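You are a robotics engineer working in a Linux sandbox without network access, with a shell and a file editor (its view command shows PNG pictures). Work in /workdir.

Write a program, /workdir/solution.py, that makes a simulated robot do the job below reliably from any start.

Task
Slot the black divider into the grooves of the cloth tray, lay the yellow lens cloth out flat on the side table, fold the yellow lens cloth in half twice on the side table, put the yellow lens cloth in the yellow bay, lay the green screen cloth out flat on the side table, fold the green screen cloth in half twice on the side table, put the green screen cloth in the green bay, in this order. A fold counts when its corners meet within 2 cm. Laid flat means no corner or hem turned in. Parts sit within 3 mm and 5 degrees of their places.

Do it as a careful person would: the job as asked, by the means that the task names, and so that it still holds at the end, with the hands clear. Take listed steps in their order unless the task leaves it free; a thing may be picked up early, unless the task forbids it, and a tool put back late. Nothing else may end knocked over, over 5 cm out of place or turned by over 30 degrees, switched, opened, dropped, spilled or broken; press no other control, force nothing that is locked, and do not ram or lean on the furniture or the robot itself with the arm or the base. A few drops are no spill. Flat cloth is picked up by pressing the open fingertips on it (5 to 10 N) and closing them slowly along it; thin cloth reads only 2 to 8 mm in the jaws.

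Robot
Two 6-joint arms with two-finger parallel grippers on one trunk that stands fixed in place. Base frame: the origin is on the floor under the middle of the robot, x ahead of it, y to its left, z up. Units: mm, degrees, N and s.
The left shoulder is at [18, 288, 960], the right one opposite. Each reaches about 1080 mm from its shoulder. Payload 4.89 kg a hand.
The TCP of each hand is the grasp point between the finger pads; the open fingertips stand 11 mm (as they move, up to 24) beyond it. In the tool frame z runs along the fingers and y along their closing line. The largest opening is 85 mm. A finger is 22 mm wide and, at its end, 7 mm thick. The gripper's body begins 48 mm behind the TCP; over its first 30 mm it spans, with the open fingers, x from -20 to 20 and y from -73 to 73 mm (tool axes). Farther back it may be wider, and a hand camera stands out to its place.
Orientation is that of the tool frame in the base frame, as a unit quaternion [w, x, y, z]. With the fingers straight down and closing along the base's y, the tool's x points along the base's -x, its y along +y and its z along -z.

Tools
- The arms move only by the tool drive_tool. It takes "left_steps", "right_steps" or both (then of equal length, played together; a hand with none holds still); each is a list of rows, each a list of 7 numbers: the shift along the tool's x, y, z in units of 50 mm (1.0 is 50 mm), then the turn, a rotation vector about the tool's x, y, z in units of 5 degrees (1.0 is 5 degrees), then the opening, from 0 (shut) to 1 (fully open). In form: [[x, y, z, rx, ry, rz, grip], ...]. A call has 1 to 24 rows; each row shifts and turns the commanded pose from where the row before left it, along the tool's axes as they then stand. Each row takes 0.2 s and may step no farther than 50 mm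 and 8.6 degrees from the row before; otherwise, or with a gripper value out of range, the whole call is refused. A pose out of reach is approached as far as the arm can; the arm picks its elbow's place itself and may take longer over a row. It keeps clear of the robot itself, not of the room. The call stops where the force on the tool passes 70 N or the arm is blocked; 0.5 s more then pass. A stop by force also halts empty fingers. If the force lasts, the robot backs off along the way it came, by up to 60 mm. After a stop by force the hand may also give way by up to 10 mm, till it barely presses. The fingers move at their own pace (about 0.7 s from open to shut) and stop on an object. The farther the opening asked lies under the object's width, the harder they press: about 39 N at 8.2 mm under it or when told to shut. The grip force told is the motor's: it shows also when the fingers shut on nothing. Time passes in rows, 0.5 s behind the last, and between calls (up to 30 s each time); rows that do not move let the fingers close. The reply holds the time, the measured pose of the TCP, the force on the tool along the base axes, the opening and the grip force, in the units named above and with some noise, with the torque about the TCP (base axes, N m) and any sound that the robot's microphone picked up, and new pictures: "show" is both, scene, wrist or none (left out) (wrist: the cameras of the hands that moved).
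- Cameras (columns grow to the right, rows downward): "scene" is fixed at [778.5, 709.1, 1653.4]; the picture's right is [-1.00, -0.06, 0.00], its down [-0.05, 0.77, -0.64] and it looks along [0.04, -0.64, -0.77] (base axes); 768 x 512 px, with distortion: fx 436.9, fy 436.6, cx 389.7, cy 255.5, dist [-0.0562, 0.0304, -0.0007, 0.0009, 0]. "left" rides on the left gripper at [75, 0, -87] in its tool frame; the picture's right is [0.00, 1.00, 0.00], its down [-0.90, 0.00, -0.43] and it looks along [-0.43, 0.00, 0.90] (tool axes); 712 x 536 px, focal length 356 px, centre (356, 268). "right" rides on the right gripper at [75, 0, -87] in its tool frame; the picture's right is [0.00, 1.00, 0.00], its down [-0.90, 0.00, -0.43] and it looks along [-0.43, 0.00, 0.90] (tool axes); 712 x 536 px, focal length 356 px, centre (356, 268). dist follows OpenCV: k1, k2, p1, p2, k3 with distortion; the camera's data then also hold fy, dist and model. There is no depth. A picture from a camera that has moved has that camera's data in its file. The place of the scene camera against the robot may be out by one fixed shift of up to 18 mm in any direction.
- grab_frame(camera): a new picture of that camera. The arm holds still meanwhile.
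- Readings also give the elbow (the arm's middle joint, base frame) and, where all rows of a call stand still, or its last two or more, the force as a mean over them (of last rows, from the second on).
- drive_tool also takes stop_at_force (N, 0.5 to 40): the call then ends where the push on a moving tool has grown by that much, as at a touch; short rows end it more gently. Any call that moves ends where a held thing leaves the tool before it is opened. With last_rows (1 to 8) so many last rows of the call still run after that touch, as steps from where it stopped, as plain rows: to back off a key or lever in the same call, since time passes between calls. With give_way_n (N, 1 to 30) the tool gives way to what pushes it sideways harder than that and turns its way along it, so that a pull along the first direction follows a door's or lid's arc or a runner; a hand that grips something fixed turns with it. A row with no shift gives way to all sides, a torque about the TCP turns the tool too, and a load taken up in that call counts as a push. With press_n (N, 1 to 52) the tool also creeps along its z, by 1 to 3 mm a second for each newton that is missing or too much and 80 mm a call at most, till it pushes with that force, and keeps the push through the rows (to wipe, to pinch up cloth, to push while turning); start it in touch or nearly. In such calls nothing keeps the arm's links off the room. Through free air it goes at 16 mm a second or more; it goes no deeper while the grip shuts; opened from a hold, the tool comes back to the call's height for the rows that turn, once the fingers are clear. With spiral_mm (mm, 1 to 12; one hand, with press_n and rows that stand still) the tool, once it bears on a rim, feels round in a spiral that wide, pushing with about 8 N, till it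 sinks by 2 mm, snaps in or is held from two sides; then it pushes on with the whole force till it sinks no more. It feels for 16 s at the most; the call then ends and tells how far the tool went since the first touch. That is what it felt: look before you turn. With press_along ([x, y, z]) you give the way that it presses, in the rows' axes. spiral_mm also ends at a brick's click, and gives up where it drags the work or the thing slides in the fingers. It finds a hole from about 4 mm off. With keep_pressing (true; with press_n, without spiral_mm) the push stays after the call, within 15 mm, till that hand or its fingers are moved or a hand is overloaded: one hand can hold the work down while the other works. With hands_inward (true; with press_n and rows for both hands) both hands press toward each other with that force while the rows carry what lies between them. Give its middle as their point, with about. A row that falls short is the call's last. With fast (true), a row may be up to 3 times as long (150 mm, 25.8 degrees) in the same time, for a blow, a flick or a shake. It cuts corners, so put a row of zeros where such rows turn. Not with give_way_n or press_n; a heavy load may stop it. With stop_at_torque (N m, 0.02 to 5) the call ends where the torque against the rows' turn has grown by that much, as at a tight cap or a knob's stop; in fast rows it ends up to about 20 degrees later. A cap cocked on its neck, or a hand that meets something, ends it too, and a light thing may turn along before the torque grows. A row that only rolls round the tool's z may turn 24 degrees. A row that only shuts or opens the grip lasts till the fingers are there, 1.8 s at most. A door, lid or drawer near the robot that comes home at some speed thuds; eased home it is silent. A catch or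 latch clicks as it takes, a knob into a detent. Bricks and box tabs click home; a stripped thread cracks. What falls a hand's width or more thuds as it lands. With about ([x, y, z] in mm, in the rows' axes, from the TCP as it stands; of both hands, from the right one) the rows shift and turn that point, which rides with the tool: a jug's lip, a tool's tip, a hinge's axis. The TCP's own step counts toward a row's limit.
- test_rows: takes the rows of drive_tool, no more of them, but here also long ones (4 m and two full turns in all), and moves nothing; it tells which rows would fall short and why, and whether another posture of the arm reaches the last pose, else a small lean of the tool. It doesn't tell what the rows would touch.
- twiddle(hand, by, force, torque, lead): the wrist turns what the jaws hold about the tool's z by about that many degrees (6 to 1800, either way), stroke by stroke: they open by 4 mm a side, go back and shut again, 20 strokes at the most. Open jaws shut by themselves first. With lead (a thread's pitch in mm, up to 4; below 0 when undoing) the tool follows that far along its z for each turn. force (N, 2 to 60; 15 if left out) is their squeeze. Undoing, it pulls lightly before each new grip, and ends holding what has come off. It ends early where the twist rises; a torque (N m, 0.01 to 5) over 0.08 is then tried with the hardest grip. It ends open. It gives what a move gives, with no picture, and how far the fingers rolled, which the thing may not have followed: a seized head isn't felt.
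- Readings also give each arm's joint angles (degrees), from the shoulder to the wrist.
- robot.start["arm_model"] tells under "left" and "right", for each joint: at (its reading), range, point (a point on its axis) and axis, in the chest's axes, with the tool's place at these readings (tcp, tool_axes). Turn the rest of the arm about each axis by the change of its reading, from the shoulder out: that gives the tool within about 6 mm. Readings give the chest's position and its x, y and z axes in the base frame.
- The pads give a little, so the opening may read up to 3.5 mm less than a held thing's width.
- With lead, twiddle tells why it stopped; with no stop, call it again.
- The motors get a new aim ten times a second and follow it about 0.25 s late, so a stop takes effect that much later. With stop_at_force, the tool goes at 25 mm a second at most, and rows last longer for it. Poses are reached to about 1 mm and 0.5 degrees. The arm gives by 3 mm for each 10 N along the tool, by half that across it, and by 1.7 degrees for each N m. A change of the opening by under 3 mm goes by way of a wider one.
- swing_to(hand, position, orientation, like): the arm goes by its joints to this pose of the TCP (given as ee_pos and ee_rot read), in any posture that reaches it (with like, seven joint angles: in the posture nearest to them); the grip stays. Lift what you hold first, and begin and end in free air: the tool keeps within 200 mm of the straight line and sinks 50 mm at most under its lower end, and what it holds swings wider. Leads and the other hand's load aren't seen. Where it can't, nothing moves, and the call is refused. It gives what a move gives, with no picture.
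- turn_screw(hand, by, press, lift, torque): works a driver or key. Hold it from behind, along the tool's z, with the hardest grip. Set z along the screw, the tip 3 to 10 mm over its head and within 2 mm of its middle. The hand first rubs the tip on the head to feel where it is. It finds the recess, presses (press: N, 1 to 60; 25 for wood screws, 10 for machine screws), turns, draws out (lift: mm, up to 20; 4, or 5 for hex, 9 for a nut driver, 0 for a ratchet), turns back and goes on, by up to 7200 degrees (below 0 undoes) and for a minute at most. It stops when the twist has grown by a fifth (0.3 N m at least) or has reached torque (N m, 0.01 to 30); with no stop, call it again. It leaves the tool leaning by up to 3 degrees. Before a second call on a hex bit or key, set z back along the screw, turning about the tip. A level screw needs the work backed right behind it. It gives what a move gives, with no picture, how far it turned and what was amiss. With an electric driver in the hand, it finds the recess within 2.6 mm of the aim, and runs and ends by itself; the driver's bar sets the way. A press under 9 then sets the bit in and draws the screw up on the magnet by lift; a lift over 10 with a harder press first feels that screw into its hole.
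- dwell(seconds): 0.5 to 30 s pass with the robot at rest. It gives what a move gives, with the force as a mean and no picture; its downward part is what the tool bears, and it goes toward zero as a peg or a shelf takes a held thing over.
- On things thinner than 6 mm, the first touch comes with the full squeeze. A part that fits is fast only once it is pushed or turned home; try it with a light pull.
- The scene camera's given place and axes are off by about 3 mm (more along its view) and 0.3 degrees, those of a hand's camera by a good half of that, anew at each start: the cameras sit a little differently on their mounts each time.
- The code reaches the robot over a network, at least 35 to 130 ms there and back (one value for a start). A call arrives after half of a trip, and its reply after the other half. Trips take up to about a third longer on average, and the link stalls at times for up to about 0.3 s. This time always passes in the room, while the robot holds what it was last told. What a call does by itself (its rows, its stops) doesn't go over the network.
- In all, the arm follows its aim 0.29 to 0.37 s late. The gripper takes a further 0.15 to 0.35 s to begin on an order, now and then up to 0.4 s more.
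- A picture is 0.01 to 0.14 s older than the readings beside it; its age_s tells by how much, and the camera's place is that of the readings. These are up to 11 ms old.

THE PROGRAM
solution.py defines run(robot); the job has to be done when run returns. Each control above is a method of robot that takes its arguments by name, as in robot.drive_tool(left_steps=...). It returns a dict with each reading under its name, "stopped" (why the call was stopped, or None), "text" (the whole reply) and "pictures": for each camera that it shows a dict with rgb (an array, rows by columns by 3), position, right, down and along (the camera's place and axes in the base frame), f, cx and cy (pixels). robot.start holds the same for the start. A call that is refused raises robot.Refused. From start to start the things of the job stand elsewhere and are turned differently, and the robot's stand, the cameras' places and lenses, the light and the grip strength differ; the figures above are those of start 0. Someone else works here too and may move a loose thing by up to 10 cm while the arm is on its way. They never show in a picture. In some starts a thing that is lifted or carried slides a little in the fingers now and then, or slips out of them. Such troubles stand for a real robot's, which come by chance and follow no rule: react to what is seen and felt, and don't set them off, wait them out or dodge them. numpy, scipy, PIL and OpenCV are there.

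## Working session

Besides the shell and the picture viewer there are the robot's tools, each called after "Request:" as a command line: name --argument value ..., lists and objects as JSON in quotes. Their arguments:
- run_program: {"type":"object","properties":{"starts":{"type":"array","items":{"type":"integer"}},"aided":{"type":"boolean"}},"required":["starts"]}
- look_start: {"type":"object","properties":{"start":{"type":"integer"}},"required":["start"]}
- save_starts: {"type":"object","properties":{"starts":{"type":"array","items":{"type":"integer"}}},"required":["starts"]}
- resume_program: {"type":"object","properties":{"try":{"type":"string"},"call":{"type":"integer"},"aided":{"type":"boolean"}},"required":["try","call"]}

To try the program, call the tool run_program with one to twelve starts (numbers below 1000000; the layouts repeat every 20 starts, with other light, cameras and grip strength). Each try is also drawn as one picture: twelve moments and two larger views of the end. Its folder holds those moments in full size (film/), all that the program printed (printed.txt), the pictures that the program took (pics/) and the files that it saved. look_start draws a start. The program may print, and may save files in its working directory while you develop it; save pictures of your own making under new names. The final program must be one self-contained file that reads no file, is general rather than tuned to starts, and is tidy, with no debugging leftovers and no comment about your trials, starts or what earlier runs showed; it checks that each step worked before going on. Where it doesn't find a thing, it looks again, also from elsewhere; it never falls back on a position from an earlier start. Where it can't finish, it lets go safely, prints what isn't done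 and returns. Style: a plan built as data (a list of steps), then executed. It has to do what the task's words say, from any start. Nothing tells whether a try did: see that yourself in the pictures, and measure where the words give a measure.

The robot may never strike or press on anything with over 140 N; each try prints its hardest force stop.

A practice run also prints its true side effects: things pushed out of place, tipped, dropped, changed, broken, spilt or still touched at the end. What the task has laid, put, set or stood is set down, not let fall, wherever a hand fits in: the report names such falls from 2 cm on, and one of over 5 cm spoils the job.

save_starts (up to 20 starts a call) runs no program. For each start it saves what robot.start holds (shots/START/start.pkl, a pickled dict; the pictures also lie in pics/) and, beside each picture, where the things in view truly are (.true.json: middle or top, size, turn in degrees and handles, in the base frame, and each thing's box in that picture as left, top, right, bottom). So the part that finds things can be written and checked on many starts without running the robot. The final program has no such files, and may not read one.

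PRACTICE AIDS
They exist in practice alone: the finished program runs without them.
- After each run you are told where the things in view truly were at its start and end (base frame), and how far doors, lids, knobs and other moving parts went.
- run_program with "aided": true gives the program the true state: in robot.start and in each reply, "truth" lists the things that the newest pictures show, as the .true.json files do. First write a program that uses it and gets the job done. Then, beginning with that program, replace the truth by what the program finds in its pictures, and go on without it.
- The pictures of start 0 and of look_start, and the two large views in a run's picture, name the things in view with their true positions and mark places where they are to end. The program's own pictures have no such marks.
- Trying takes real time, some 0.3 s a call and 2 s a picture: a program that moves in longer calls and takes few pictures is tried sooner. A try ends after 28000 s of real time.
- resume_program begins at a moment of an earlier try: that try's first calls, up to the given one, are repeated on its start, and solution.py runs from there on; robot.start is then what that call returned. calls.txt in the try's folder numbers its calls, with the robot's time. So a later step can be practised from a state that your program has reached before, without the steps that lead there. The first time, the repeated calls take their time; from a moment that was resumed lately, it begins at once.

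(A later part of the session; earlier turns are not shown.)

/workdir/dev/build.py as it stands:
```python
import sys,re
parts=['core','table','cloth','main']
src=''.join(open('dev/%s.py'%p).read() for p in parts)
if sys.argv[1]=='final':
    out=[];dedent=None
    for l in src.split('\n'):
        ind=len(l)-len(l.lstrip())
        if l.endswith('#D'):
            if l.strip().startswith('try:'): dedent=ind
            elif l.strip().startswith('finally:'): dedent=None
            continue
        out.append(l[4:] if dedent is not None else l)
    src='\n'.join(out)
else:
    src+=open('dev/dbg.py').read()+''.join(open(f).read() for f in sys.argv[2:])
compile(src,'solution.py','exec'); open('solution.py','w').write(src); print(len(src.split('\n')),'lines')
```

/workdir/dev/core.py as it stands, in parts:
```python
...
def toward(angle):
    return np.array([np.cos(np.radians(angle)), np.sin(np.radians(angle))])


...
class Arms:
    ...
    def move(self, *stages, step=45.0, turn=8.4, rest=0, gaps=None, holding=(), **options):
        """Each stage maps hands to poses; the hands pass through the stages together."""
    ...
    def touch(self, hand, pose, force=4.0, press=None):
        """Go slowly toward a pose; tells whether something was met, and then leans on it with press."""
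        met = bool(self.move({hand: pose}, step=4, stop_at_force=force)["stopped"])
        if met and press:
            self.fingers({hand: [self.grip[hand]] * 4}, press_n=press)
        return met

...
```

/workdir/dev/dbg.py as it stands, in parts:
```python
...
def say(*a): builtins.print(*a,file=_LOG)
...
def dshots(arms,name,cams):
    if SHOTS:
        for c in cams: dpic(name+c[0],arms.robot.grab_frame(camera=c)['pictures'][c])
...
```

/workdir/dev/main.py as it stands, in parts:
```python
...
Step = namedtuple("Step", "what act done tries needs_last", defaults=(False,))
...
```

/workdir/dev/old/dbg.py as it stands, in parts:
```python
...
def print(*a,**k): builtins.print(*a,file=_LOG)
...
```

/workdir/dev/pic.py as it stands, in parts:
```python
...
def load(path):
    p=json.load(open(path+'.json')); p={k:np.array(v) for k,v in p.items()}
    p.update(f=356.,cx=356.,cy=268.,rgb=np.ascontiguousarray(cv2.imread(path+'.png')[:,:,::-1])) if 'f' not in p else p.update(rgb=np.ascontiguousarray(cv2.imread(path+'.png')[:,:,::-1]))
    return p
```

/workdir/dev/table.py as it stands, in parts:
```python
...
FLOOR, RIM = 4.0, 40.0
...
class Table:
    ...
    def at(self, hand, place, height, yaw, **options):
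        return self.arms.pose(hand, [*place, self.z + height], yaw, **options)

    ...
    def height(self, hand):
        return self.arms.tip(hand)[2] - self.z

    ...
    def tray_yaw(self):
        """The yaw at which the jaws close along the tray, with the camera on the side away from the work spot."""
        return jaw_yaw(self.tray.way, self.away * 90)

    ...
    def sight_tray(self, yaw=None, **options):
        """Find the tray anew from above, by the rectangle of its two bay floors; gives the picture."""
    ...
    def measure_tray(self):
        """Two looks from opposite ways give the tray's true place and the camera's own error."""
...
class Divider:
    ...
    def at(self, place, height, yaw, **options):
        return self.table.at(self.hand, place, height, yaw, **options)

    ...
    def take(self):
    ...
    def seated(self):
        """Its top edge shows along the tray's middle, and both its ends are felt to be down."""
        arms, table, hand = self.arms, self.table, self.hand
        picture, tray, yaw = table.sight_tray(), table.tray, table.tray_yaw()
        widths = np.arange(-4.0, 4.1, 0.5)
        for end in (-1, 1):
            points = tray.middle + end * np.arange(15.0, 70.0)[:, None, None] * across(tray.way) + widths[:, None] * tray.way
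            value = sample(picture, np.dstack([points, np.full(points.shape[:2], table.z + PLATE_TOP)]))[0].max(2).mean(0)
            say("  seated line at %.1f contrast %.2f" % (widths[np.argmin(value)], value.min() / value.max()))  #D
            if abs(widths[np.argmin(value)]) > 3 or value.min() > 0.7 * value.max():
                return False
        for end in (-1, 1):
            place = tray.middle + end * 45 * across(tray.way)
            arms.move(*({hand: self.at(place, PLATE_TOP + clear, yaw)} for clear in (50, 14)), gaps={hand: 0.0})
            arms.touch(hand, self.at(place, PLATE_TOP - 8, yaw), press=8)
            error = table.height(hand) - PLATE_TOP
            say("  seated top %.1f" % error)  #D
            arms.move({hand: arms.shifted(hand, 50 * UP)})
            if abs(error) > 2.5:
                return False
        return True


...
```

View /tmp/a.png

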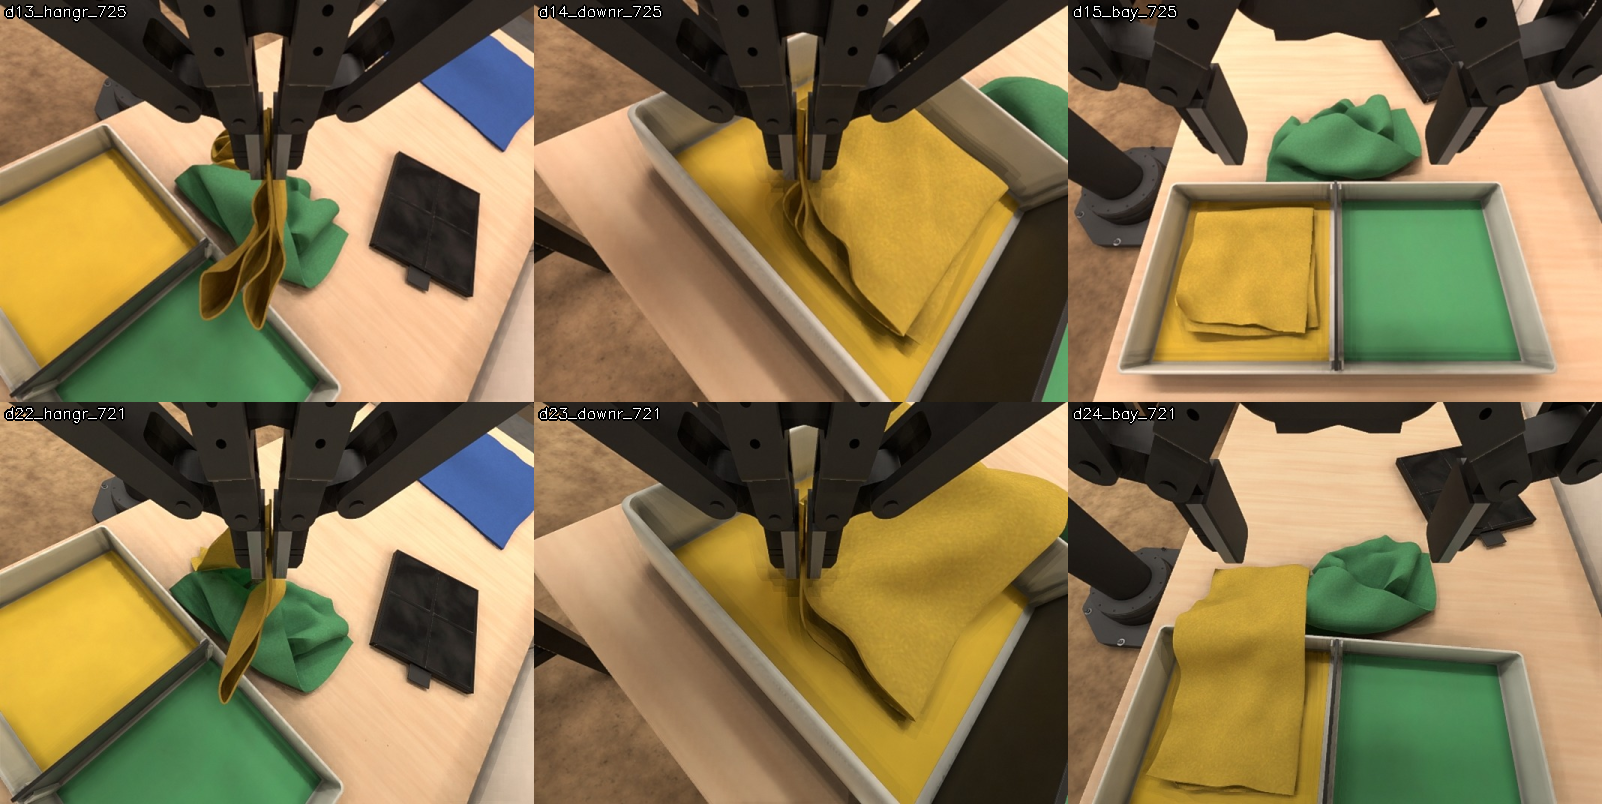

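```bash
cd /workdir; for d in runs/016_* runs/017_* runs/018_*; do echo -n "${d##*start} "; grep -E "^TRAY|INSERT|SPIRAL|LEVEL|seated top|  tray " $d/log.txt | head -14 | sed -E 's/TRAY Box\(middle=array\(\[ *([0-9.]{5})[0-9]* *, *(-[0-9.]{5})[0-9]* *\]\).*error/T \1 \2 err/; s/  tray .*\] ([-0-9.]+) \[ *([0-9.]+) +([0-9.]+) +([0-9.]+) +([0-9.]+) *\]/(\1 \2 \3 \5)/; s/INSERT/I/; s/offset/o/; s/depth/d/; s/seated top/st/' | tr '\n' ' ' | sed -E 's/([0-9]\.[0-9][0-9])[0-9e+-]+/\1/g' | cut -c1-330; echo; done
```

```text
700 (-0.03 326.9 157.6 154.4) (-0.15 326. 157.3 155.6) T 819.1 -454.3 err [-0.11  0.12  0.00] (-0.17 326. 157.5 155.5) I 0 o 0.5 d 36.3 (-0.16 327.3 157.4 155.6) I 1 o 0.5 d 5.7 (-0.00 327. 156. 156.)   st -0.6   st -0.4 

701 (0.15 325. 156.3 154.7) (0.00 324. 156. 156.) T 819.7 -455.1 err [-1.12  0.74 -0.00] (0.11 324. 156.3 155.) I 0 o -29.8 d 40.7 (-0.00 324. 156. 156.) I 1 o -0.8 d 6.7 (-0.00 324. 156. 156.)   st -0.6   st -0.5 (-0.00 324. 156. 156.) (-0.00 324. 156. 156.) 

702 (0.15 325.3 154.5 156.3) (-0.00 324. 155. 155.) T 820.6 -455.5 err [ 1.90 -0.37 -0.00] (-0.00 323.5 155. 155.) I 0 o -2.2 d 37.8 (-0.00 324. 155. 155.) I 1 o -2.2 d 38.7 (0.14 324. 156.4 154.8) I 2 o -2.0 d 39.0 LEVEL reach 33.8 (-0.00 325.3 155. 155.) I 3 o -2.2 d 14.8 (0.15 325.2 154.6 156.3)   st -0.8 

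703 (-0.03 326. 156.1 155.7) (0.13 326. 156.3 154.8) T 819.5 -454.5 err [ 2.63  0.49 -0.00] (0.13 326.3 156.2 154.8) I 0 o -0.2 d 4.0 (-0.11 325.7 156.3 155.)   st -0.8   st -0.9 

704 (-0.30 326.8 157. 156.8) (-0.30 326.6 156.9 156.9) T 819.2 -455.4 err [ 1.47 -0.46 -0.00] (-0.18 328.4 155.7 157.8) I 0 o -1.0 d 37.9 (-0.19 328. 155.9 157.4) I 1 o -1.0 d 37.4 (-0.35 328. 156.4 157.) I 2 o -0.8 d 4.7 (-0.16 328. 155.6 157.5)   st -0.5   st -0.4 

705 (0.15 330. 158.4 156.7) (-0.13 329.6 158.2 156.7) T 819.7 -454.9 err [1.74 1.20 0.        ] (0.00 330. 158. 158.) I 0 o 1.0 d 15.2 (0.01 330. 158. 157.9)   st -0.6   st -0.7 

706 (-0.16 325. 156.4 154.6) (-0.16 324.3 156.3 154.5) T 819.9 -454.2 err [1.48 0.54 0.00] (0.06 325. 156.1 155.5) I 0 o -3.5 d 37.2 (0.02 325. 156. 155.8) I 1 o -2.0 d 41.8 (-0.00 325. 156. 156.) I 2 o -2.0 d 13.0 (-0.12 325. 156.4 155.)   st -0.7   st -0.6 

707 (-0.04 328. 157.5 156.5) (-0.03 328. 157.2 156.9) T 819.5 -454.0 err [ 4.87  1.49 -1.36] (-0.15 328. 158.3 156.6) I 0 o 0.5 d 12.0 (-0.15 329. 158.3 156.6)   st -0.5   st -0.6 

708 (-0.15 323.4 155.3 153.6) (-0.16 322. 155.3 153.5) T 819.8 -456.2 err [-1.24  1.86  5.01] (-0.19 322. 154.9 153.6) I 0 o -0.8 d 38.7 (-0.12 322. 155.2 153.2) I 1 o -0.8 d 37.5 (-0.15 322. 155.3 153.6) I 2 o -0.8 d 40.0 LEVEL reach 24.4 (-0.20 322. 154.9 153.8) I 3 o -0.8 d 36.5 (-0.15 322. 155.3 153.6) I 4 o -0.5 d 40.0 

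709 (-0.29 327. 156.3 156.) (-0.31 327. 157.1 156.3) T 819.4 -454.9 err [-1.55  0.00  0.00] (-0.37 327. 157.5 155.9) I 0 o -3.0 d 37.7 (-0.41 327. 157.5 155.9) I 1 o -2.5 d 38.1 (-0.30 327. 157.4 156.6) I 2 o -1.8 d 29.3 (-0.40 327. 157.5 155.9)   st -0.4   st -0.4 

710 (-0.17 323. 153.5 155.4) (-0.00 323.4 155. 155.) T 819.6 -453.6 err [ 1.85 -3.11  0.        ] (-0.19 323. 155.1 153.8) I 0 o 0.0 d 36.1 (-0.16 323. 155.3 153.5) I 1 o -2.2 d 2.8 (-0.16 323.5 155.4 153.6)   st -0.7   st -0.6 

711 (0.15 329.1 158.3 156.6) (0.15 329. 158.4 156.7) T 820.0 -455.2 err [-2.02 -0.50 -0.00] (0.14 330. 158.3 156.7) I 0 o 1.0 d 37.5 (0.06 329.5 158.1 157.5) I 1 o 0.8 d 39.0 (0.13 330. 158.4 156.9) I 2 o 1.2 d 24.9 (0.15 329.3 158.4 156.6)   st -0.5   st -0.4 

712 (0.16 328. 157.3 155.5) (0.00 328. 157. 157.) T 819.9 -455.1 err [ 2.36 -0.99  0.        ] (0.14 328. 157.4 155.8) I 0 o 0.8 d 37.2 (-0.00 328. 157. 157.) I 1 o 1.0 d 37.4 (0.12 328. 158.3 156.4) I 2 o 0.8 d 37.2 LEVEL reach 23.4 (0.14 328. 157.4 155.8) I 3 o 0.8 d 15.4 (0.06 328. 157.2 156.5)   st -0.5 

713 (-0.00 324.3 155. 155.) (-0.00 323. 155. 155.) T 820.6 -456.0 err [0.49  0.12 0.        ] (-0.00 323. 155. 155.) I 0 o -2.5 d 21.7 (0.12 324.3 156. 154.7)   st -0.5   st -0.9 

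714 (-0.16 326. 156.4 154.6) (-0.02 325. 157.4 154.2) T 820.2 -454.1 err [ 0.40 -0.25 -0.00] (0.10 326.4 156.4 154.7) (0.15 325.6 156.3 154.6) (0.16 326.4 156.4 154.6) I 0 o -2.8 d 11.8 (0.18 325. 156.5 154.4)   st -0.6   st -0.4 

715 (-0.30 326.5 156.8 153.4) (-0.15 325.4 156.3 154.4) T 821.4 -455.6 err [-0.87  0.74 -0.00] (-0.14 325. 156.6 154.4) I 0 o -12.1 d 38.1 (-0.16 325. 156.4 154.5) I 1 o -0.5 d 43.8 (-0.16 325. 156.4 154.5) I 2 o -0.2 d 41.9 LEVEL reach 29.1 (-0.19 325. 156.5 154.3) I 3 o -0.5 d 23.6 (-0.27 325.2 156.8 153.6)   st -0.7 

716 (-0.19 327.8 157.8 155.6) (-0.16 329.2 157.4 155.6) T 819.9 -455.2 err [ 1.94  1.75 -0.00 ] (-0.16 328. 157.6 155.8) I 0 o 0.5 d 5.4 (-0.16 328. 157.6 155.8)   st -0.4   st -0.3 

717 (0.00 322.7 155. 155.) (0.15 322.8 153.7 155.4) T 818.7 -454.8 err [3.87 4.99 1.58] (0.42 324.3 154.3 155.4) I 0 o -2.0 d 37.7 (0.21 324.4 154.2 155.2) I 1 o -1.8 d 36.4 (-0.00 324.4 155. 155.) I 2 o -2.0 d 39.8 LEVEL reach 26.9 (-0.03 324.4 154.4 154.7) I 3 o -2.0 d 36.0 (0.09 324.5 153.9 154.6) I 4 o -1.8 d 4.2 

720 (-0.14 320. 153.3 151.7) (-0.00 320.4 153. 153.) T 819.8 -454.3 err [ 1.13  1.12 -0.00] (-0.15 319. 153.3 151.6) I 0 o -2.0 d 36.9   SPIRAL d 19.2 (-0.14 320.3 153.3 151.7) I 1 o -3.5 d 29.7 (-0.16 320.4 153.4 151.6) I 2 o -6.0 d 24.3 LEVEL reach 31.8 (-0.00 320.3 153.6 150.5) I 3 o -5.8 d 15.2 (-0.14 320. 153.5 151.6) 

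721 (0.15 323. 155.2 153.6) (0.00 323.5 154. 154.) T 820.4 -454.4 err [-0.39 -1.93 -0.00] (-0.16 323.2 155.4 153.6) I 0 o -2.5 d 22.0 (-0.01 322.9 155.7 152.5)   st -0.2   st -0.4 (-0.05 323. 155.8 152.9) (4.96 321.9 295.4 239.5) (5.87 321.4 244.5 228.8) (2.86 324.6 99.5 131.8) (-0.09 323.4 154.7 153.7) (0.03 324. 155.2 154.9) 

722 (-0.15 324. 153.7 155.4) (-0.09 323.9 154.7 155.7) T 819.7 -454.0 err [-0.65 -0.32  0.        ] (-0.31 324. 155. 155.1) I 0 o -0.8 d 38.4   SPIRAL d 4.0 (-0.76 324. 155.2 155.)   st -0.7   st -0.6 

723 (-0.17 329. 157.6 155.6) (-0.16 329.5 158.3 156.5) T 820.5 -454.4 err [ 2.19  0.90 -0.00] (-0.27 329. 157. 157.) I 0 o -0.5 d 4.8 (-0.01 329.5 157.1 156.9)   st -0.6   st -0.6 (-0.15 329.5 158.3 156.6) (-0.30 329. 157.5 156.7) 

724 (0.00 326. 156. 156.) (-0.00 326. 156. 156.) TRAY Box(middle=array([ 820.00, -454.        ]), way=array([ 1.00, -2.80]), length=340.0, width=168.0) error [ 9.92  3.50 -4.97] (0.02 327.4 156.2 155.9) I 0 o 0.2 d 29.6 (0.07 327.2 157.2 156.4)   st -0.6   st -0.7 (0.00 327. 157. 157.) (0.14 326. 157.3 155.6) 

725 (0.16 320. 152.6 154.4) (-0.08 321. 154. 153.1) T 819.7 -455.2 err [ 0.50 -1.75  0.00] (0.10 320. 154.3 153.2) (0.06 320.6 154.2 153.5) I 0 o -1.8 d 9.0 (-0.00 321. 154. 154.)   st -0.4   st -0.5 (0.14 320. 154.3 152.7) (0.15 320. 154.3 152.7) 

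726 (0.01 327. 156.1 155.9) (0.17 326. 157.3 155.7) T 819.7 -455.8 err [1.85 7.55 1.56] (0.16 326. 157.4 155.6) I 0 o -1.0 d 4.7 (0.18 327.3 157.5 155.5)   st -0.4   st -0.6 (0.14 326. 157.1 155.6) (-0.01 326.3 156.9 157.1) (0.04 326. 156.4 155.9) (0.12 326. 157.3 155.9) 

727 (-0.15 326.4 155.5 153.8) (-0.05 325.4 154.9 155.4) T 820.4 -455.3 err [ 1.05 -1.29 -0.00] (-0.16 325. 156.4 154.5) I 0 o -0.5 d 3.5 (-0.14 325.3 156.3 154.7)   st -0.4   st -0.5 (-0.14 324.1 155.5 153.6) (-0.31 325.4 155.2 155.) (-0.29 325.4 154.9 155.1) (-0.30 324.3 155. 154.8) (-0.14 326.1 154.8 156.4) (-3.68 335.6 197.6 240.

728 (0.00 326. 156. 156.) (0.00 326. 156. 156.) TRAY Box(middle=array([ 820.        , -454.49]), way=array([1.00, 7.02]), length=340.0, width=168.0) error [ 5.07  9.96 -7.24] (0.08 326. 157.2 156.3) I 0 o 0.0 d 46.4   SPIRAL d 9.7 (0.14 326. 157.3 155.7)   st -0.7   st -0.7 (0.16 326. 157.4 155.6) (0.14 326. 157.3 155.7) 

729 (-0.20 325.5 157.2 155.) (-0.02 326.2 156.1 155.9) T 819.7 -454.0 err [-1.03   -0.53  0.00] (-0.16 326. 156.4 154.5) I 0 o -0.2 d 34.6   SPIRAL d 3.2 (-0.36 326.4 156.6 154.7)   st -0.4   st -0.4 (-0.40 326.5 156.4 155.) (-0.36 326.5 156.9 154.5) (-0.27 326.4 157.5 154.5) (-0.31 326.5 156.4 155.6) 

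730 (0.00 324. 155. 155.) (-0.30 323.4 154.9 154.9) T 819.4 -454.2 err [ 1.76 -0.43 -0.00] (-0.30 323. 154.9 154.9) I 0 o 0.0 d 35.5   SPIRAL d 17.7 (-2.44 323.3 154.9 154.7) I 1 o 0.5 d 17.1 (-2.43 323.1 155.1 154.8) I 2 o 0.2 d 16.9 LEVEL reach 18.2 (-2.42 323.4 155.2 154.5) I 3 o -2.0 d 26.3 (-2.43 323.3 155.2 154.6) 

731 (-0.10 328. 156.9 155.8) (0.00 328.4 157. 157.) T 818.6 -454.8 err [ 0.65 -1.61  0.        ] (0.00 328. 157. 157.) I 0 o -1.0 d 11.4 (-0.15 328.1 158.3 156.6)   st -0.7   st -0.3 (-0.00 329.2 157. 157.) (0.00 327.7 157. 157.) (-0.16 327.2 158.3 156.6) (-0.14 328.5 158.2 156.6) (-0.15 327.4 158.3 156.6) 
```

```bash
cd /workdir; sed -n 1,75p runs/018_start720/log.txt | cut -c1-260; cat runs/018_start720/printed.txt | head -30
```

```text
STEP find the table and the tray 0 clk 0
#1 t5 clk 2.5 L[9] [689, 191, 1154] e2 F[-0.5, 1.1, 0.3] g84.9 R[9] [690, -192, 1152] e2 F[0.2, -0.3, 0.4] g85.2
TABLE z 741.0 edge 608.5 spot -58 Box(middle=array([ 818.5 , -458.25]), way=array([ 0.99999567, -0.00294116]), length=340.0, width=168.0)
#2 t11 clk 6.8 L[11] [641, -60, 803] e4 F[0.3, -0.5, -0.4] g0.0
#3 t15 clk 9.8 L[16] [638, -59, 764] e24 F[0.3, 0.8, 1.6] g0.0 STOP stopped in row 12 (left hand): the force on the tool changed by as muc
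#4 t17 clk 11.3 L[4] [638, -59, 764] e24 F[0.8, 0.7, 3.0] g0.0
#5 t20 clk 14.7 L[13] [619, 283, 1022] e2 F[-0.1, 0.2, 0.2] g0.0
TABLE z 739.9 edge 608.5 spot -58 Box(middle=array([ 819.25, -459.  ]), way=array([1., 0.]), length=340.0, width=168.0)
STEP slot the divider into the tray 0 clk 15
#6 t24 clk 17.7 R[10] [821, -458, 929] e2 F[0.6, -0.5, 0.2] g85.2
#7 t29 clk 20.9 R[12] [817, -485, 928] e3 F[0.2, -0.4, 0.1] g85.2
  tray [ 821.  -453.2] -0.14 [320.  153.3 320.  151.7]
#8 t32 clk 23.9 R[11] [821, -453, 930] e1 F[-0.4, -0.1, 0.8] g85.2
#9 t38 clk 27.1 R[12] [822, -429, 928] e1 F[-0.8, 0.7, 0.1] g85.2
  tray [ 818.8 -455.5] -0.00 [320.4 153.  318.6 153. ]
TRAY Box(middle=array([ 819.88265991, -454.36546326]), way=array([ 1.00000000e+00, -1.91035214e-07]), length=340.0, width=168.0) error [ 1.13136688  1.12054504 -0.00320496]
#10 t42 clk 30.6 L[13] [691, 190, 1155] e2 F[0.2, -0.9, 0.5] g84.7 R[13] [692, -189, 1157] e3 F[-0.7, 0.3, 0.0] g85.2
#11 t50 clk 34.8 L[13] [618, 281, 1023] e2 F[-0.1, 0.2, 0.1] g84.7 R[13] [694, -177, 912] e5 F[0.1, 0.2, -0.3] g85.2
  line ([697.0, -178.0], 155, 5)
#12 t54 clk 37.1 R[4] [698, -178, 822] e1 F[0.4, 0.6, 0.5] g34.0
#13 t57 clk 39.5 R[8] [696, -177, 790] e2 F[0.0, -0.3, -1.1] g34.0
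#14 t61 clk 41.0 R[1] [696, -177, 790] e2 F[-0.3, -0.7, 0.1] g2.8
#15 t66 clk 42.9 R[6] [697, -177, 861] e2 F[-0.2, 0.6, -0.1] g2.8
#16 t74 clk 45.5 R[9] [820, -430, 930] e2 F[-0.4, -0.5, -0.1] g2.8
  tray [ 819.5 -454.2] -0.15 [319.  153.3 319.  151.6]
  plate end 78.0 black 30 light 118
#17 t79 clk 47.4 R[5] [820, -454, 835] e2 F[-0.4, -0.5, 0.1] g2.8
#18 t82 clk 48.3 R[1] [820, -457, 836] e1 F[-0.7, 0.1, -0.5] g2.8
#19 t88 clk 49.9 R[12] [820, -458, 825] e37 F[0.4, 0.3, -0.2] g2.8 STOP stopped in row 5 (right hand): the force on the tool changed by as muc
INSERT 0 offset -2.0 depth 36.9
#20 t101 clk 54.6 R[2] [821, -456, 807] e19 F[-0.2, 0.4, 1.1] g2.8 STOP stopped in row 2 (right hand): it sank and bears again, or is held fro || the right tool went since the first touch: [-0.4, 1.9, -17.3]
  SPIRAL depth 19.2
#21 t108 clk 56.9 R[8] [821, -456, 807] e19 F[-3.5, 2.2, 8.4] g2.8
#22 t111 clk 58.3 R[3] [820, -457, 842] e5 F[0.0, 0.8, -0.8] g2.8
#23 t118 clk 60.0 R[5] [821, -429, 929] e2 F[0.3, -0.1, -0.3] g2.8
  tray [ 820.1 -454.2] -0.14 [320.3 153.3 319.3 151.7]
  plate end 76.5 black 34 light 136
#24 t122 clk 62.0 R[5] [818, -456, 835] e2 F[0.1, 0.4, -0.7] g2.8
#25 t124 clk 62.9 R[1] [820, -456, 837] e1 F[-0.3, -0.3, -0.2] g2.8
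#26 t129 clk 65.0 R[13] [820, -456, 818] e30 F[0.0, -0.3, 0.5] g2.8 STOP stopped in row 7 (right hand): the force on the tool changed by as muc
INSERT 1 offset -3.5 depth 29.7
#27 t134 clk 67.3 R[8] [821, -455, 810] e23 F[-2.2, 4.0, 5.3] g2.8
#28 t139 clk 68.7 R[3] [820, -456, 847] e3 F[-0.1, 1.1, -0.8] g2.8
#29 t143 clk 70.2 R[4] [820, -430, 928] e1 F[-0.7, -0.1, 0.3] g2.8
  tray [ 820.2 -454.3] -0.16 [320.4 153.4 317.9 151.6]
  plate end 74.0 black 37 light 135
#30 t147 clk 72.1 R[5] [821, -463, 838] e3 F[0.1, 0.7, 0.0] g2.8
#31 t150 clk 73.0 R[1] [821, -463, 836] e1 F[0.0, 0.1, 1.1] g2.8
#32 t159 clk 75.3 R[13] [821, -461, 812] e24 F[-0.2, 0.2, 0.2] g2.8 STOP stopped in row 8 (right hand): the force on the tool changed by as muc
INSERT 2 offset -6.0 depth 24.3
#33 t165 clk 77.6 R[8] [822, -460, 806] e18 F[0.2, 2.2, 7.0] g2.8
#34 t168 clk 78.9 R[3] [822, -462, 842] e5 F[0.2, 0.6, -0.4] g2.8
#35 t185 clk 83.1 R[17] [644, -58, 834] e1 F[-0.7, -0.5, -0.4] g2.8
#36 t191 clk 85.9 R[17] [643, -56, 801] e33 F[-0.1, 0.4, 0.2] g2.8 STOP stopped in row 11 (right hand): the force on the tool changed by as mu
#37 t197 clk 87.4 R[4] [644, -57, 796] e27 F[0.3, -2.2, 5.1] g2.8
LEVEL reach 31.8
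#38 t202 clk 89.0 R[4] [642, -56, 862] e4 F[-0.1, -0.8, 0.4] g2.8
#39 t210 clk 92.1 R[12] [824, -431, 927] e5 F[-0.4, -0.2, -0.4] g2.8
  tray [ 820.3 -454.4] -0.00 [320.3 153.6 318.6 150.5]
  plate end 74.2 black 46 light 133
#40 t213 clk 94.0 R[5] [818, -459, 846] e3 F[-1.0, 0.3, -0.3] g2.8
#41 t214 clk 95.0 R[1] [820, -460, 843] e0 F[-0.2, 0.7, -0.3] g2.8
#42 t218 clk 97.6 R[12] [820, -459, 811] e15 F[0.2, 0.5, 0.3] g2.8 STOP stopped in row 10 (right hand): the force on the tool changed by as mu
INSERT 3 offset -5.8 depth 15.2
#43 t223 clk 100.0 R[8] [820, -459, 805] e9 F[-2.0, 1.5, 6.4] g2.8
#44 t225 clk 101.8 R[1] [820, -459, 805] e10 F[-0.8, 0.0, -0.1] g22.5
#45 t227 clk 103.7 R[6] [819, -460, 872] e4 F[-0.3, 0.2, 1.0] g22.5
#46 t232 clk 105.3 R[4] [822, -430, 929] e2 F[-0.2, 0.7, 0.1] g84.9
  tray [ 820.  -454.2] -0.14 [320.  153.5 320.  151.6]
  seated line at 0.0 contrast 0.24
  seated line at 0.0 contrast 0.39
#47 t235 clk 107.2 R[5] [821, -499, 836] e8 F[-1.8, 1.0, 17.9] g3.2
#48 t237 clk 108.3 R[8] [822, -499, 836] e30 F[-0.7, 0.2, 4.7] g2.7 STOP stopped in row 2 (right hand): the force on the tool changed by as muc
#49 t239 clk 109.8 R[4] [821, -498, 836] e30 F[-0.9, -1.0, 8.7] g2.7
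  seated top 21.6
Not done: slot the divider into the tray; slide the divider's stand out of the way; lay the yellow cloth out flat; fold the yellow cloth in half; fold the yellow cloth in half again; put the yellow cloth in the yellow bay; lay the green cloth out flat; fold the green cloth in half; fold the green cloth in half again; put the green cloth in the green bay; lay the green cloth out flat; fold the green cloth in half; fold the green cloth in half again; put the green cloth in the green bay; lay the green cloth out flat; fold the green cloth in half; fold the green cloth in half again; put the green cloth in the green bay; lay the green cloth out flat; fold the green cloth in half; fold the green cloth in half again; put the green cloth in the green bay; lay the green cloth out flat; fold the green cloth in half; fold the green cloth in half again; put the green cloth in the green bay; lay the green cloth out flat; fold the green cloth in half; fold the green cloth in half again; put the green cloth in the green bay; lay the green cloth out flat; fold the green cloth in half; fold the green cloth in half again; put the green cloth in the green bay
```

```bash
cd /workdir; ls runs/018_start720/pics | head -30; python - <<'E'
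import json,glob
d=json.load(open(sorted(glob.glob('shots/0/pics/*scene.true.json')+glob.glob('shots/0/*scene.true.json'))[0]))
for o in (d if isinstance(d,list) else d.get('things',d)): print(o)
E
grep -n "" runs/018_start730/log.txt | sed -n 20,60p | cut -c1-250
```

```text
000_left.json
000_left.png
000_right.json
000_right.png
000_scene.json
000_scene.png
001_left.json
001_left.png
001_right.json
001_right.png
009_right.json
009_right.png
012_right.json
012_right.png
014_left.json
014_left.png
014_right.json
014_right.png
015_left.json
015_left.png
015_right.json
015_right.png
022_right.json
022_right.png
031_right.json
031_right.png
039_right.json
039_right.png
052_right.json
052_right.png
{'name': 'black divider', 'centre': [698.0, -177.0, 767.0], 'size': [160.0, 3.0, 46.0], 'yaw': -90.0, 'tilt': 0, 'foot_top_z': [744.0, 790.0], 'box': [438, 194, 441, 244]}
{'name': 'yellow lens cloth', 'centre': [875.0, 17.0, 759.0], 'corners': [[803.0, 70.0, 746.0], [797.0, -41.0, 741.0], [900.0, -33.0, 749.0], [968.0, 49.0, 764.0]], 'top_z': 796.0, 'box': [333, 255, 409, 294]}
{'name': 'side table', 'top': [860.0, -35.0, 740.0], 'size': [440.0, 1000.0], 'yaw': 0.0, 'box': [228, 138, 489, 503]}
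{'name': 'yellow bay', 'top': [734.0, -455.0, 744.0], 'size': [162.0, 163.0], 'yaw': -90.0}
{'name': 'green screen cloth', 'centre': [827.0, -300.0, 757.0], 'corners': [[916.0, -234.0, 741.0], [771.0, -255.0, 755.0], [734.0, -349.0, 745.0], [922.0, -322.0, 754.0]], 'top_z': 796.0, 'box': [364, 174, 427, 211]}
{'name': 'green bay', 'top': [905.0, -455.0, 744.0], 'size': [162.0, 163.0], 'yaw': -90.0}
{'name': 'divider stand', 'centre': [698.0, -176.0, 747.0], 'size': [168.0, 40.0, 14.0], 'yaw': -90.0, 'tilt': 0, 'foot_top_z': [740.0, 754.0], 'box': [431, 202, 447, 248]}
{'name': 'cloth tray', 'centre': [820.0, -455.0, 760.0], 'size': [168.0, 340.0, 40.0], 'yaw': -90.0, 'tilt': 0, 'foot_top_z': [740.0, 780.0], 'box': [345, 136, 454, 182]}
20:#12 t90 clk 38.0 R[4] [710, -214, 822] e1 F[-0.2, 0.4, 0.8] g33.9
21:#13 t93 clk 40.4 R[8] [709, -214, 790] e1 F[0.5, -0.7, 0.0] g33.9
22:#14 t95 clk 42.0 R[1] [709, -214, 790] e1 F[-0.1, -0.6, -0.2] g2.8
23:#15 t99 clk 44.0 R[6] [710, -214, 859] e1 F[0.4, 0.5, -0.5] g2.8
24:#16 t104 clk 46.4 R[8] [819, -429, 927] e2 F[-0.3, 0.5, -0.1] g2.8
25:  tray [ 819.5 -454. ] -0.30 [323.  154.9 323.  154.9]
26:  plate end 42.7 black 94 light 144
27:#17 t107 clk 48.3 R[5] [819, -454, 838] e2 F[-0.1, 0.3, -0.7] g2.8
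28:#18 t110 clk 49.2 R[1] [820, -455, 836] e1 F[-0.8, -0.8, 0.3] g2.8
29:#19 t112 clk 51.0 R[13] [821, -453, 823] e36 F[0.2, 1.0, -0.2] g2.8 STOP stopped in row 5 (right hand): the force on the tool changed by as muc
30:INSERT 0 offset 0.0 depth 35.5
31:#20 t143 clk 70.8 R[2] [822, -453, 806] e18 F[-2.4, -4.6, 9.2] g3.0 || the right tool went since the first touch: [0.7, 2.3, -3.7]
32:  SPIRAL depth 17.7
33:#21 t148 clk 73.2 R[8] [822, -453, 806] e18 F[-1.2, -3.2, 9.2] g3.0
34:#22 t150 clk 74.6 R[3] [820, -452, 841] e5 F[-0.5, -0.6, -1.6] g3.0
35:#23 t153 clk 76.3 R[5] [820, -427, 929] e2 F[0.8, 0.1, -0.2] g3.0
36:  tray [ 819.5 -460.7] -2.44 [323.3 154.9 323.4 154.7]
37:  plate end 80.5 black 87 light 145
38:#24 t155 clk 78.3 R[5] [820, -460, 836] e2 F[0.7, -0.5, -0.7] g3.0
39:#25 t156 clk 79.2 R[1] [820, -459, 836] e1 F[-0.7, 0.2, 0.1] g3.0
40:#26 t159 clk 81.8 R[12] [820, -458, 805] e17 F[-0.6, 0.4, 0.4] g3.0 STOP stopped in row 10 (right hand): the force on the tool changed by as mu
41:INSERT 1 offset 0.5 depth 17.1
42:#27 t163 clk 84.2 R[8] [820, -458, 805] e17 F[-1.1, 0.6, 8.2] g3.0
43:#28 t165 clk 85.6 R[3] [820, -457, 840] e5 F[0.0, 0.1, 0.0] g3.0
44:#29 t168 clk 87.3 R[5] [823, -435, 926] e4 F[0.2, -0.3, 0.8] g3.0
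45:  tray [ 819.7 -460.6] -2.43 [323.1 155.1 323.5 154.8]
46:  plate end 80.2 black 41 light 144
47:#30 t170 clk 89.2 R[5] [817, -463, 837] e3 F[-0.5, 0.1, 0.1] g3.0
48:#31 t171 clk 90.2 R[1] [820, -462, 836] e0 F[-0.3, 0.1, -0.6] g3.0
49:#32 t174 clk 92.9 R[12] [820, -461, 805] e17 F[0.3, 0.0, -0.7] g3.0 STOP stopped in row 10 (right hand): the force on the tool changed by as mu
50:INSERT 2 offset 0.2 depth 16.9
51:#33 t177 clk 95.3 R[8] [820, -462, 804] e17 F[0.3, 2.8, 8.9] g3.0
52:#34 t179 clk 96.7 R[3] [821, -461, 840] e4 F[0.0, 0.1, 0.2] g3.0
53:#35 t184 clk 100.8 R[17] [643, -58, 831] e3 F[-0.9, 0.9, 0.4] g3.0
54:#36 t188 clk 104.5 R[16] [642, -57, 782] e13 F[0.6, -0.3, 1.6] g3.0 STOP stopped in row 15 (right hand): the force on the tool changed by as mu
55:#37 t190 clk 106.1 R[4] [643, -57, 782] e13 F[-2.5, -1.4, 10.6] g3.0
56:LEVEL reach 18.2
57:#38 t192 clk 107.7 R[4] [641, -56, 848] e5 F[0.2, 0.1, -0.2] g3.0
58:#39 t197 clk 110.8 R[12] [823, -434, 929] e3 F[-0.5, -0.5, 0.6] g3.0
59:  tray [ 819.6 -460.7] -2.42 [323.4 155.2 323.5 154.5]
60:  plate end 78.0 black 50 light 136
```

```bash
cd /workdir; cat > dev/x17.py <<'E'
LIMIT=900
def dplan(job,table):
    def peep():
        arms,hand=table.arms,'right'
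        table.measure_tray()
        t=table.tray; yaw=table.tray_yaw()
        for k,(dy,h,lean) in enumerate([(5,62,0),(-25,62,0),(20,62,-25)]):
            arms.move({hand:table.at(hand,t.middle+(0,dy),h,yaw,lean=(0,lean))},gaps={hand:85.0},rest=1)
            dshots(arms,'groove',[hand])
        arms.move({hand:table.at(hand,t.middle,150,yaw)})
    div=job[1].act.__self__
    def hover():
        div.take(); arms,hand=table.arms,'right'
        offset=div.offset(table.sight_tray(holding=[hand])); yaw=table.tray_yaw()
        place=table.tray.middle+offset*toward(yaw)
        above={hand:div.at(place,RIM+div.reach+3,yaw)}
        arms.move({hand:div.at(place,RIM+div.reach+35,yaw)},above,step=30); arms.move(above,rest=1); arms.move(above,rest=1)
        dshots(arms,'above',[hand])
        arms.touch(hand,div.at(place,FLOOR+div.reach-4,yaw),force=3); say('INSERT',offset,table.height(hand)-div.reach)
        dshots(arms,'touch',[hand])
    return [job[0],Step('peep',peep,lambda:True,1),Step('hover',hover,lambda:True,1)]
E
python dev/build.py dev dev/x17.py
```

```text
1478 lines
```

Request:
run_program --starts '[720,730]'

```text
start 720: the program ran to its end; ended at 63 s after 31 calls; force stops 0; side effects: tray divider is still touched; picture: runs/019_start720/film.png
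truly, at the start (base frame, mm): black divider middle [698.0, -177.0, 767.0], turned -90.0 degrees; yellow lens cloth middle [875.0, 17.0, 759.0]; side table top [860.0, -35.0, 740.0], turned 0.0 degrees; yellow bay top [734.0, -455.0, 744.0], turned -90.0 degrees; green screen cloth middle [827.0, -300.0, 757.0]; green bay top [905.0, -455.0, 744.0], turned -90.0 degrees; divider stand middle [698.0, -176.0, 747.0], turned -90.0 degrees; cloth tray middle [820.0, -455.0, 760.0], turned -90.0 degrees
truly, at the end (base frame, mm): black divider middle [620.0, -399.0, 1000.0], turned -180.0 degrees; yellow lens cloth middle [875.0, 17.0, 759.0]; side table top [860.0, -35.0, 740.0], turned 0.0 degrees; yellow bay top [721.0, -447.0, 744.0], turned -95.0 degrees; green screen cloth middle [827.0, -300.0, 757.0]; green bay top [892.0, -461.0, 744.0], turned -95.0 degrees; cloth tray middle [807.0, -454.0, 760.0], turned -95.0 degrees; divider stand middle [698.0, -176.0, 747.0], turned -90.0 degrees; microfibre cloth middle [861.0, 271.0, 743.0]
Not done: take the hands clear

start 730: the program ran to its end; ended at 65 s after 31 calls; force stops 0; side effects: tray divider is still touched; picture: runs/019_start730/film.png
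truly, at the start (base frame, mm): black divider middle [709.0, -214.0, 767.0], turned -89.0 degrees; yellow lens cloth middle [875.0, 17.0, 759.0]; side table top [860.0, -35.0, 740.0], turned 0.0 degrees; yellow bay top [734.0, -455.0, 744.0], turned -90.0 degrees; green screen cloth middle [827.0, -300.0, 757.0]; green bay top [905.0, -455.0, 744.0], turned -90.0 degrees
truly, at the end (base frame, mm): black divider middle [617.0, -398.0, 998.0], turned -180.0 degrees; yellow lens cloth middle [875.0, 17.0, 759.0]; side table top [860.0, -35.0, 740.0], turned 0.0 degrees; yellow bay top [705.0, -427.0, 744.0], turned -103.0 degrees; green screen cloth middle [827.0, -299.0, 757.0]; green bay top [872.0, -464.0, 744.0], turned -103.0 degrees; cloth tray middle [788.0, -446.0, 760.0], turned -103.0 degrees; divider stand middle [710.0, -213.0, 747.0], turned -89.0 degrees; microfibre cloth middle [861.0, 271.0, 743.0]
Not done: take the hands clear
```

```bash
cd /workdir; grep INSERT runs/019_*/log.txt; python - <<'E'
import cv2,glob,numpy as np
ims=[]
for s in (720,730):
    for f in sorted(glob.glob('runs/019_start%d/d0*.jpg'%s)):
        im=cv2.imread(f); 
        if 'groove' in f and s==730: continue
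        c=im[250:536,256:456]
        c=cv2.resize(c,None,fx=2.2,fy=2.2,interpolation=cv2.INTER_CUBIC); cv2.putText(c,f[-22:-4],(4,16),0,.5,(0,0,255),1); ims.append(c)
ims.append(ims[0]*0)
cv2.imwrite('/tmp/a.png',np.vstack([np.hstack(ims[:4]),np.hstack(ims[4:8])]))
E
```

```text
runs/019_start720/log.txt:INSERT -3.5 25.000192069428067
runs/019_start730/log.txt:INSERT -1.25 5.1001440695721385
```

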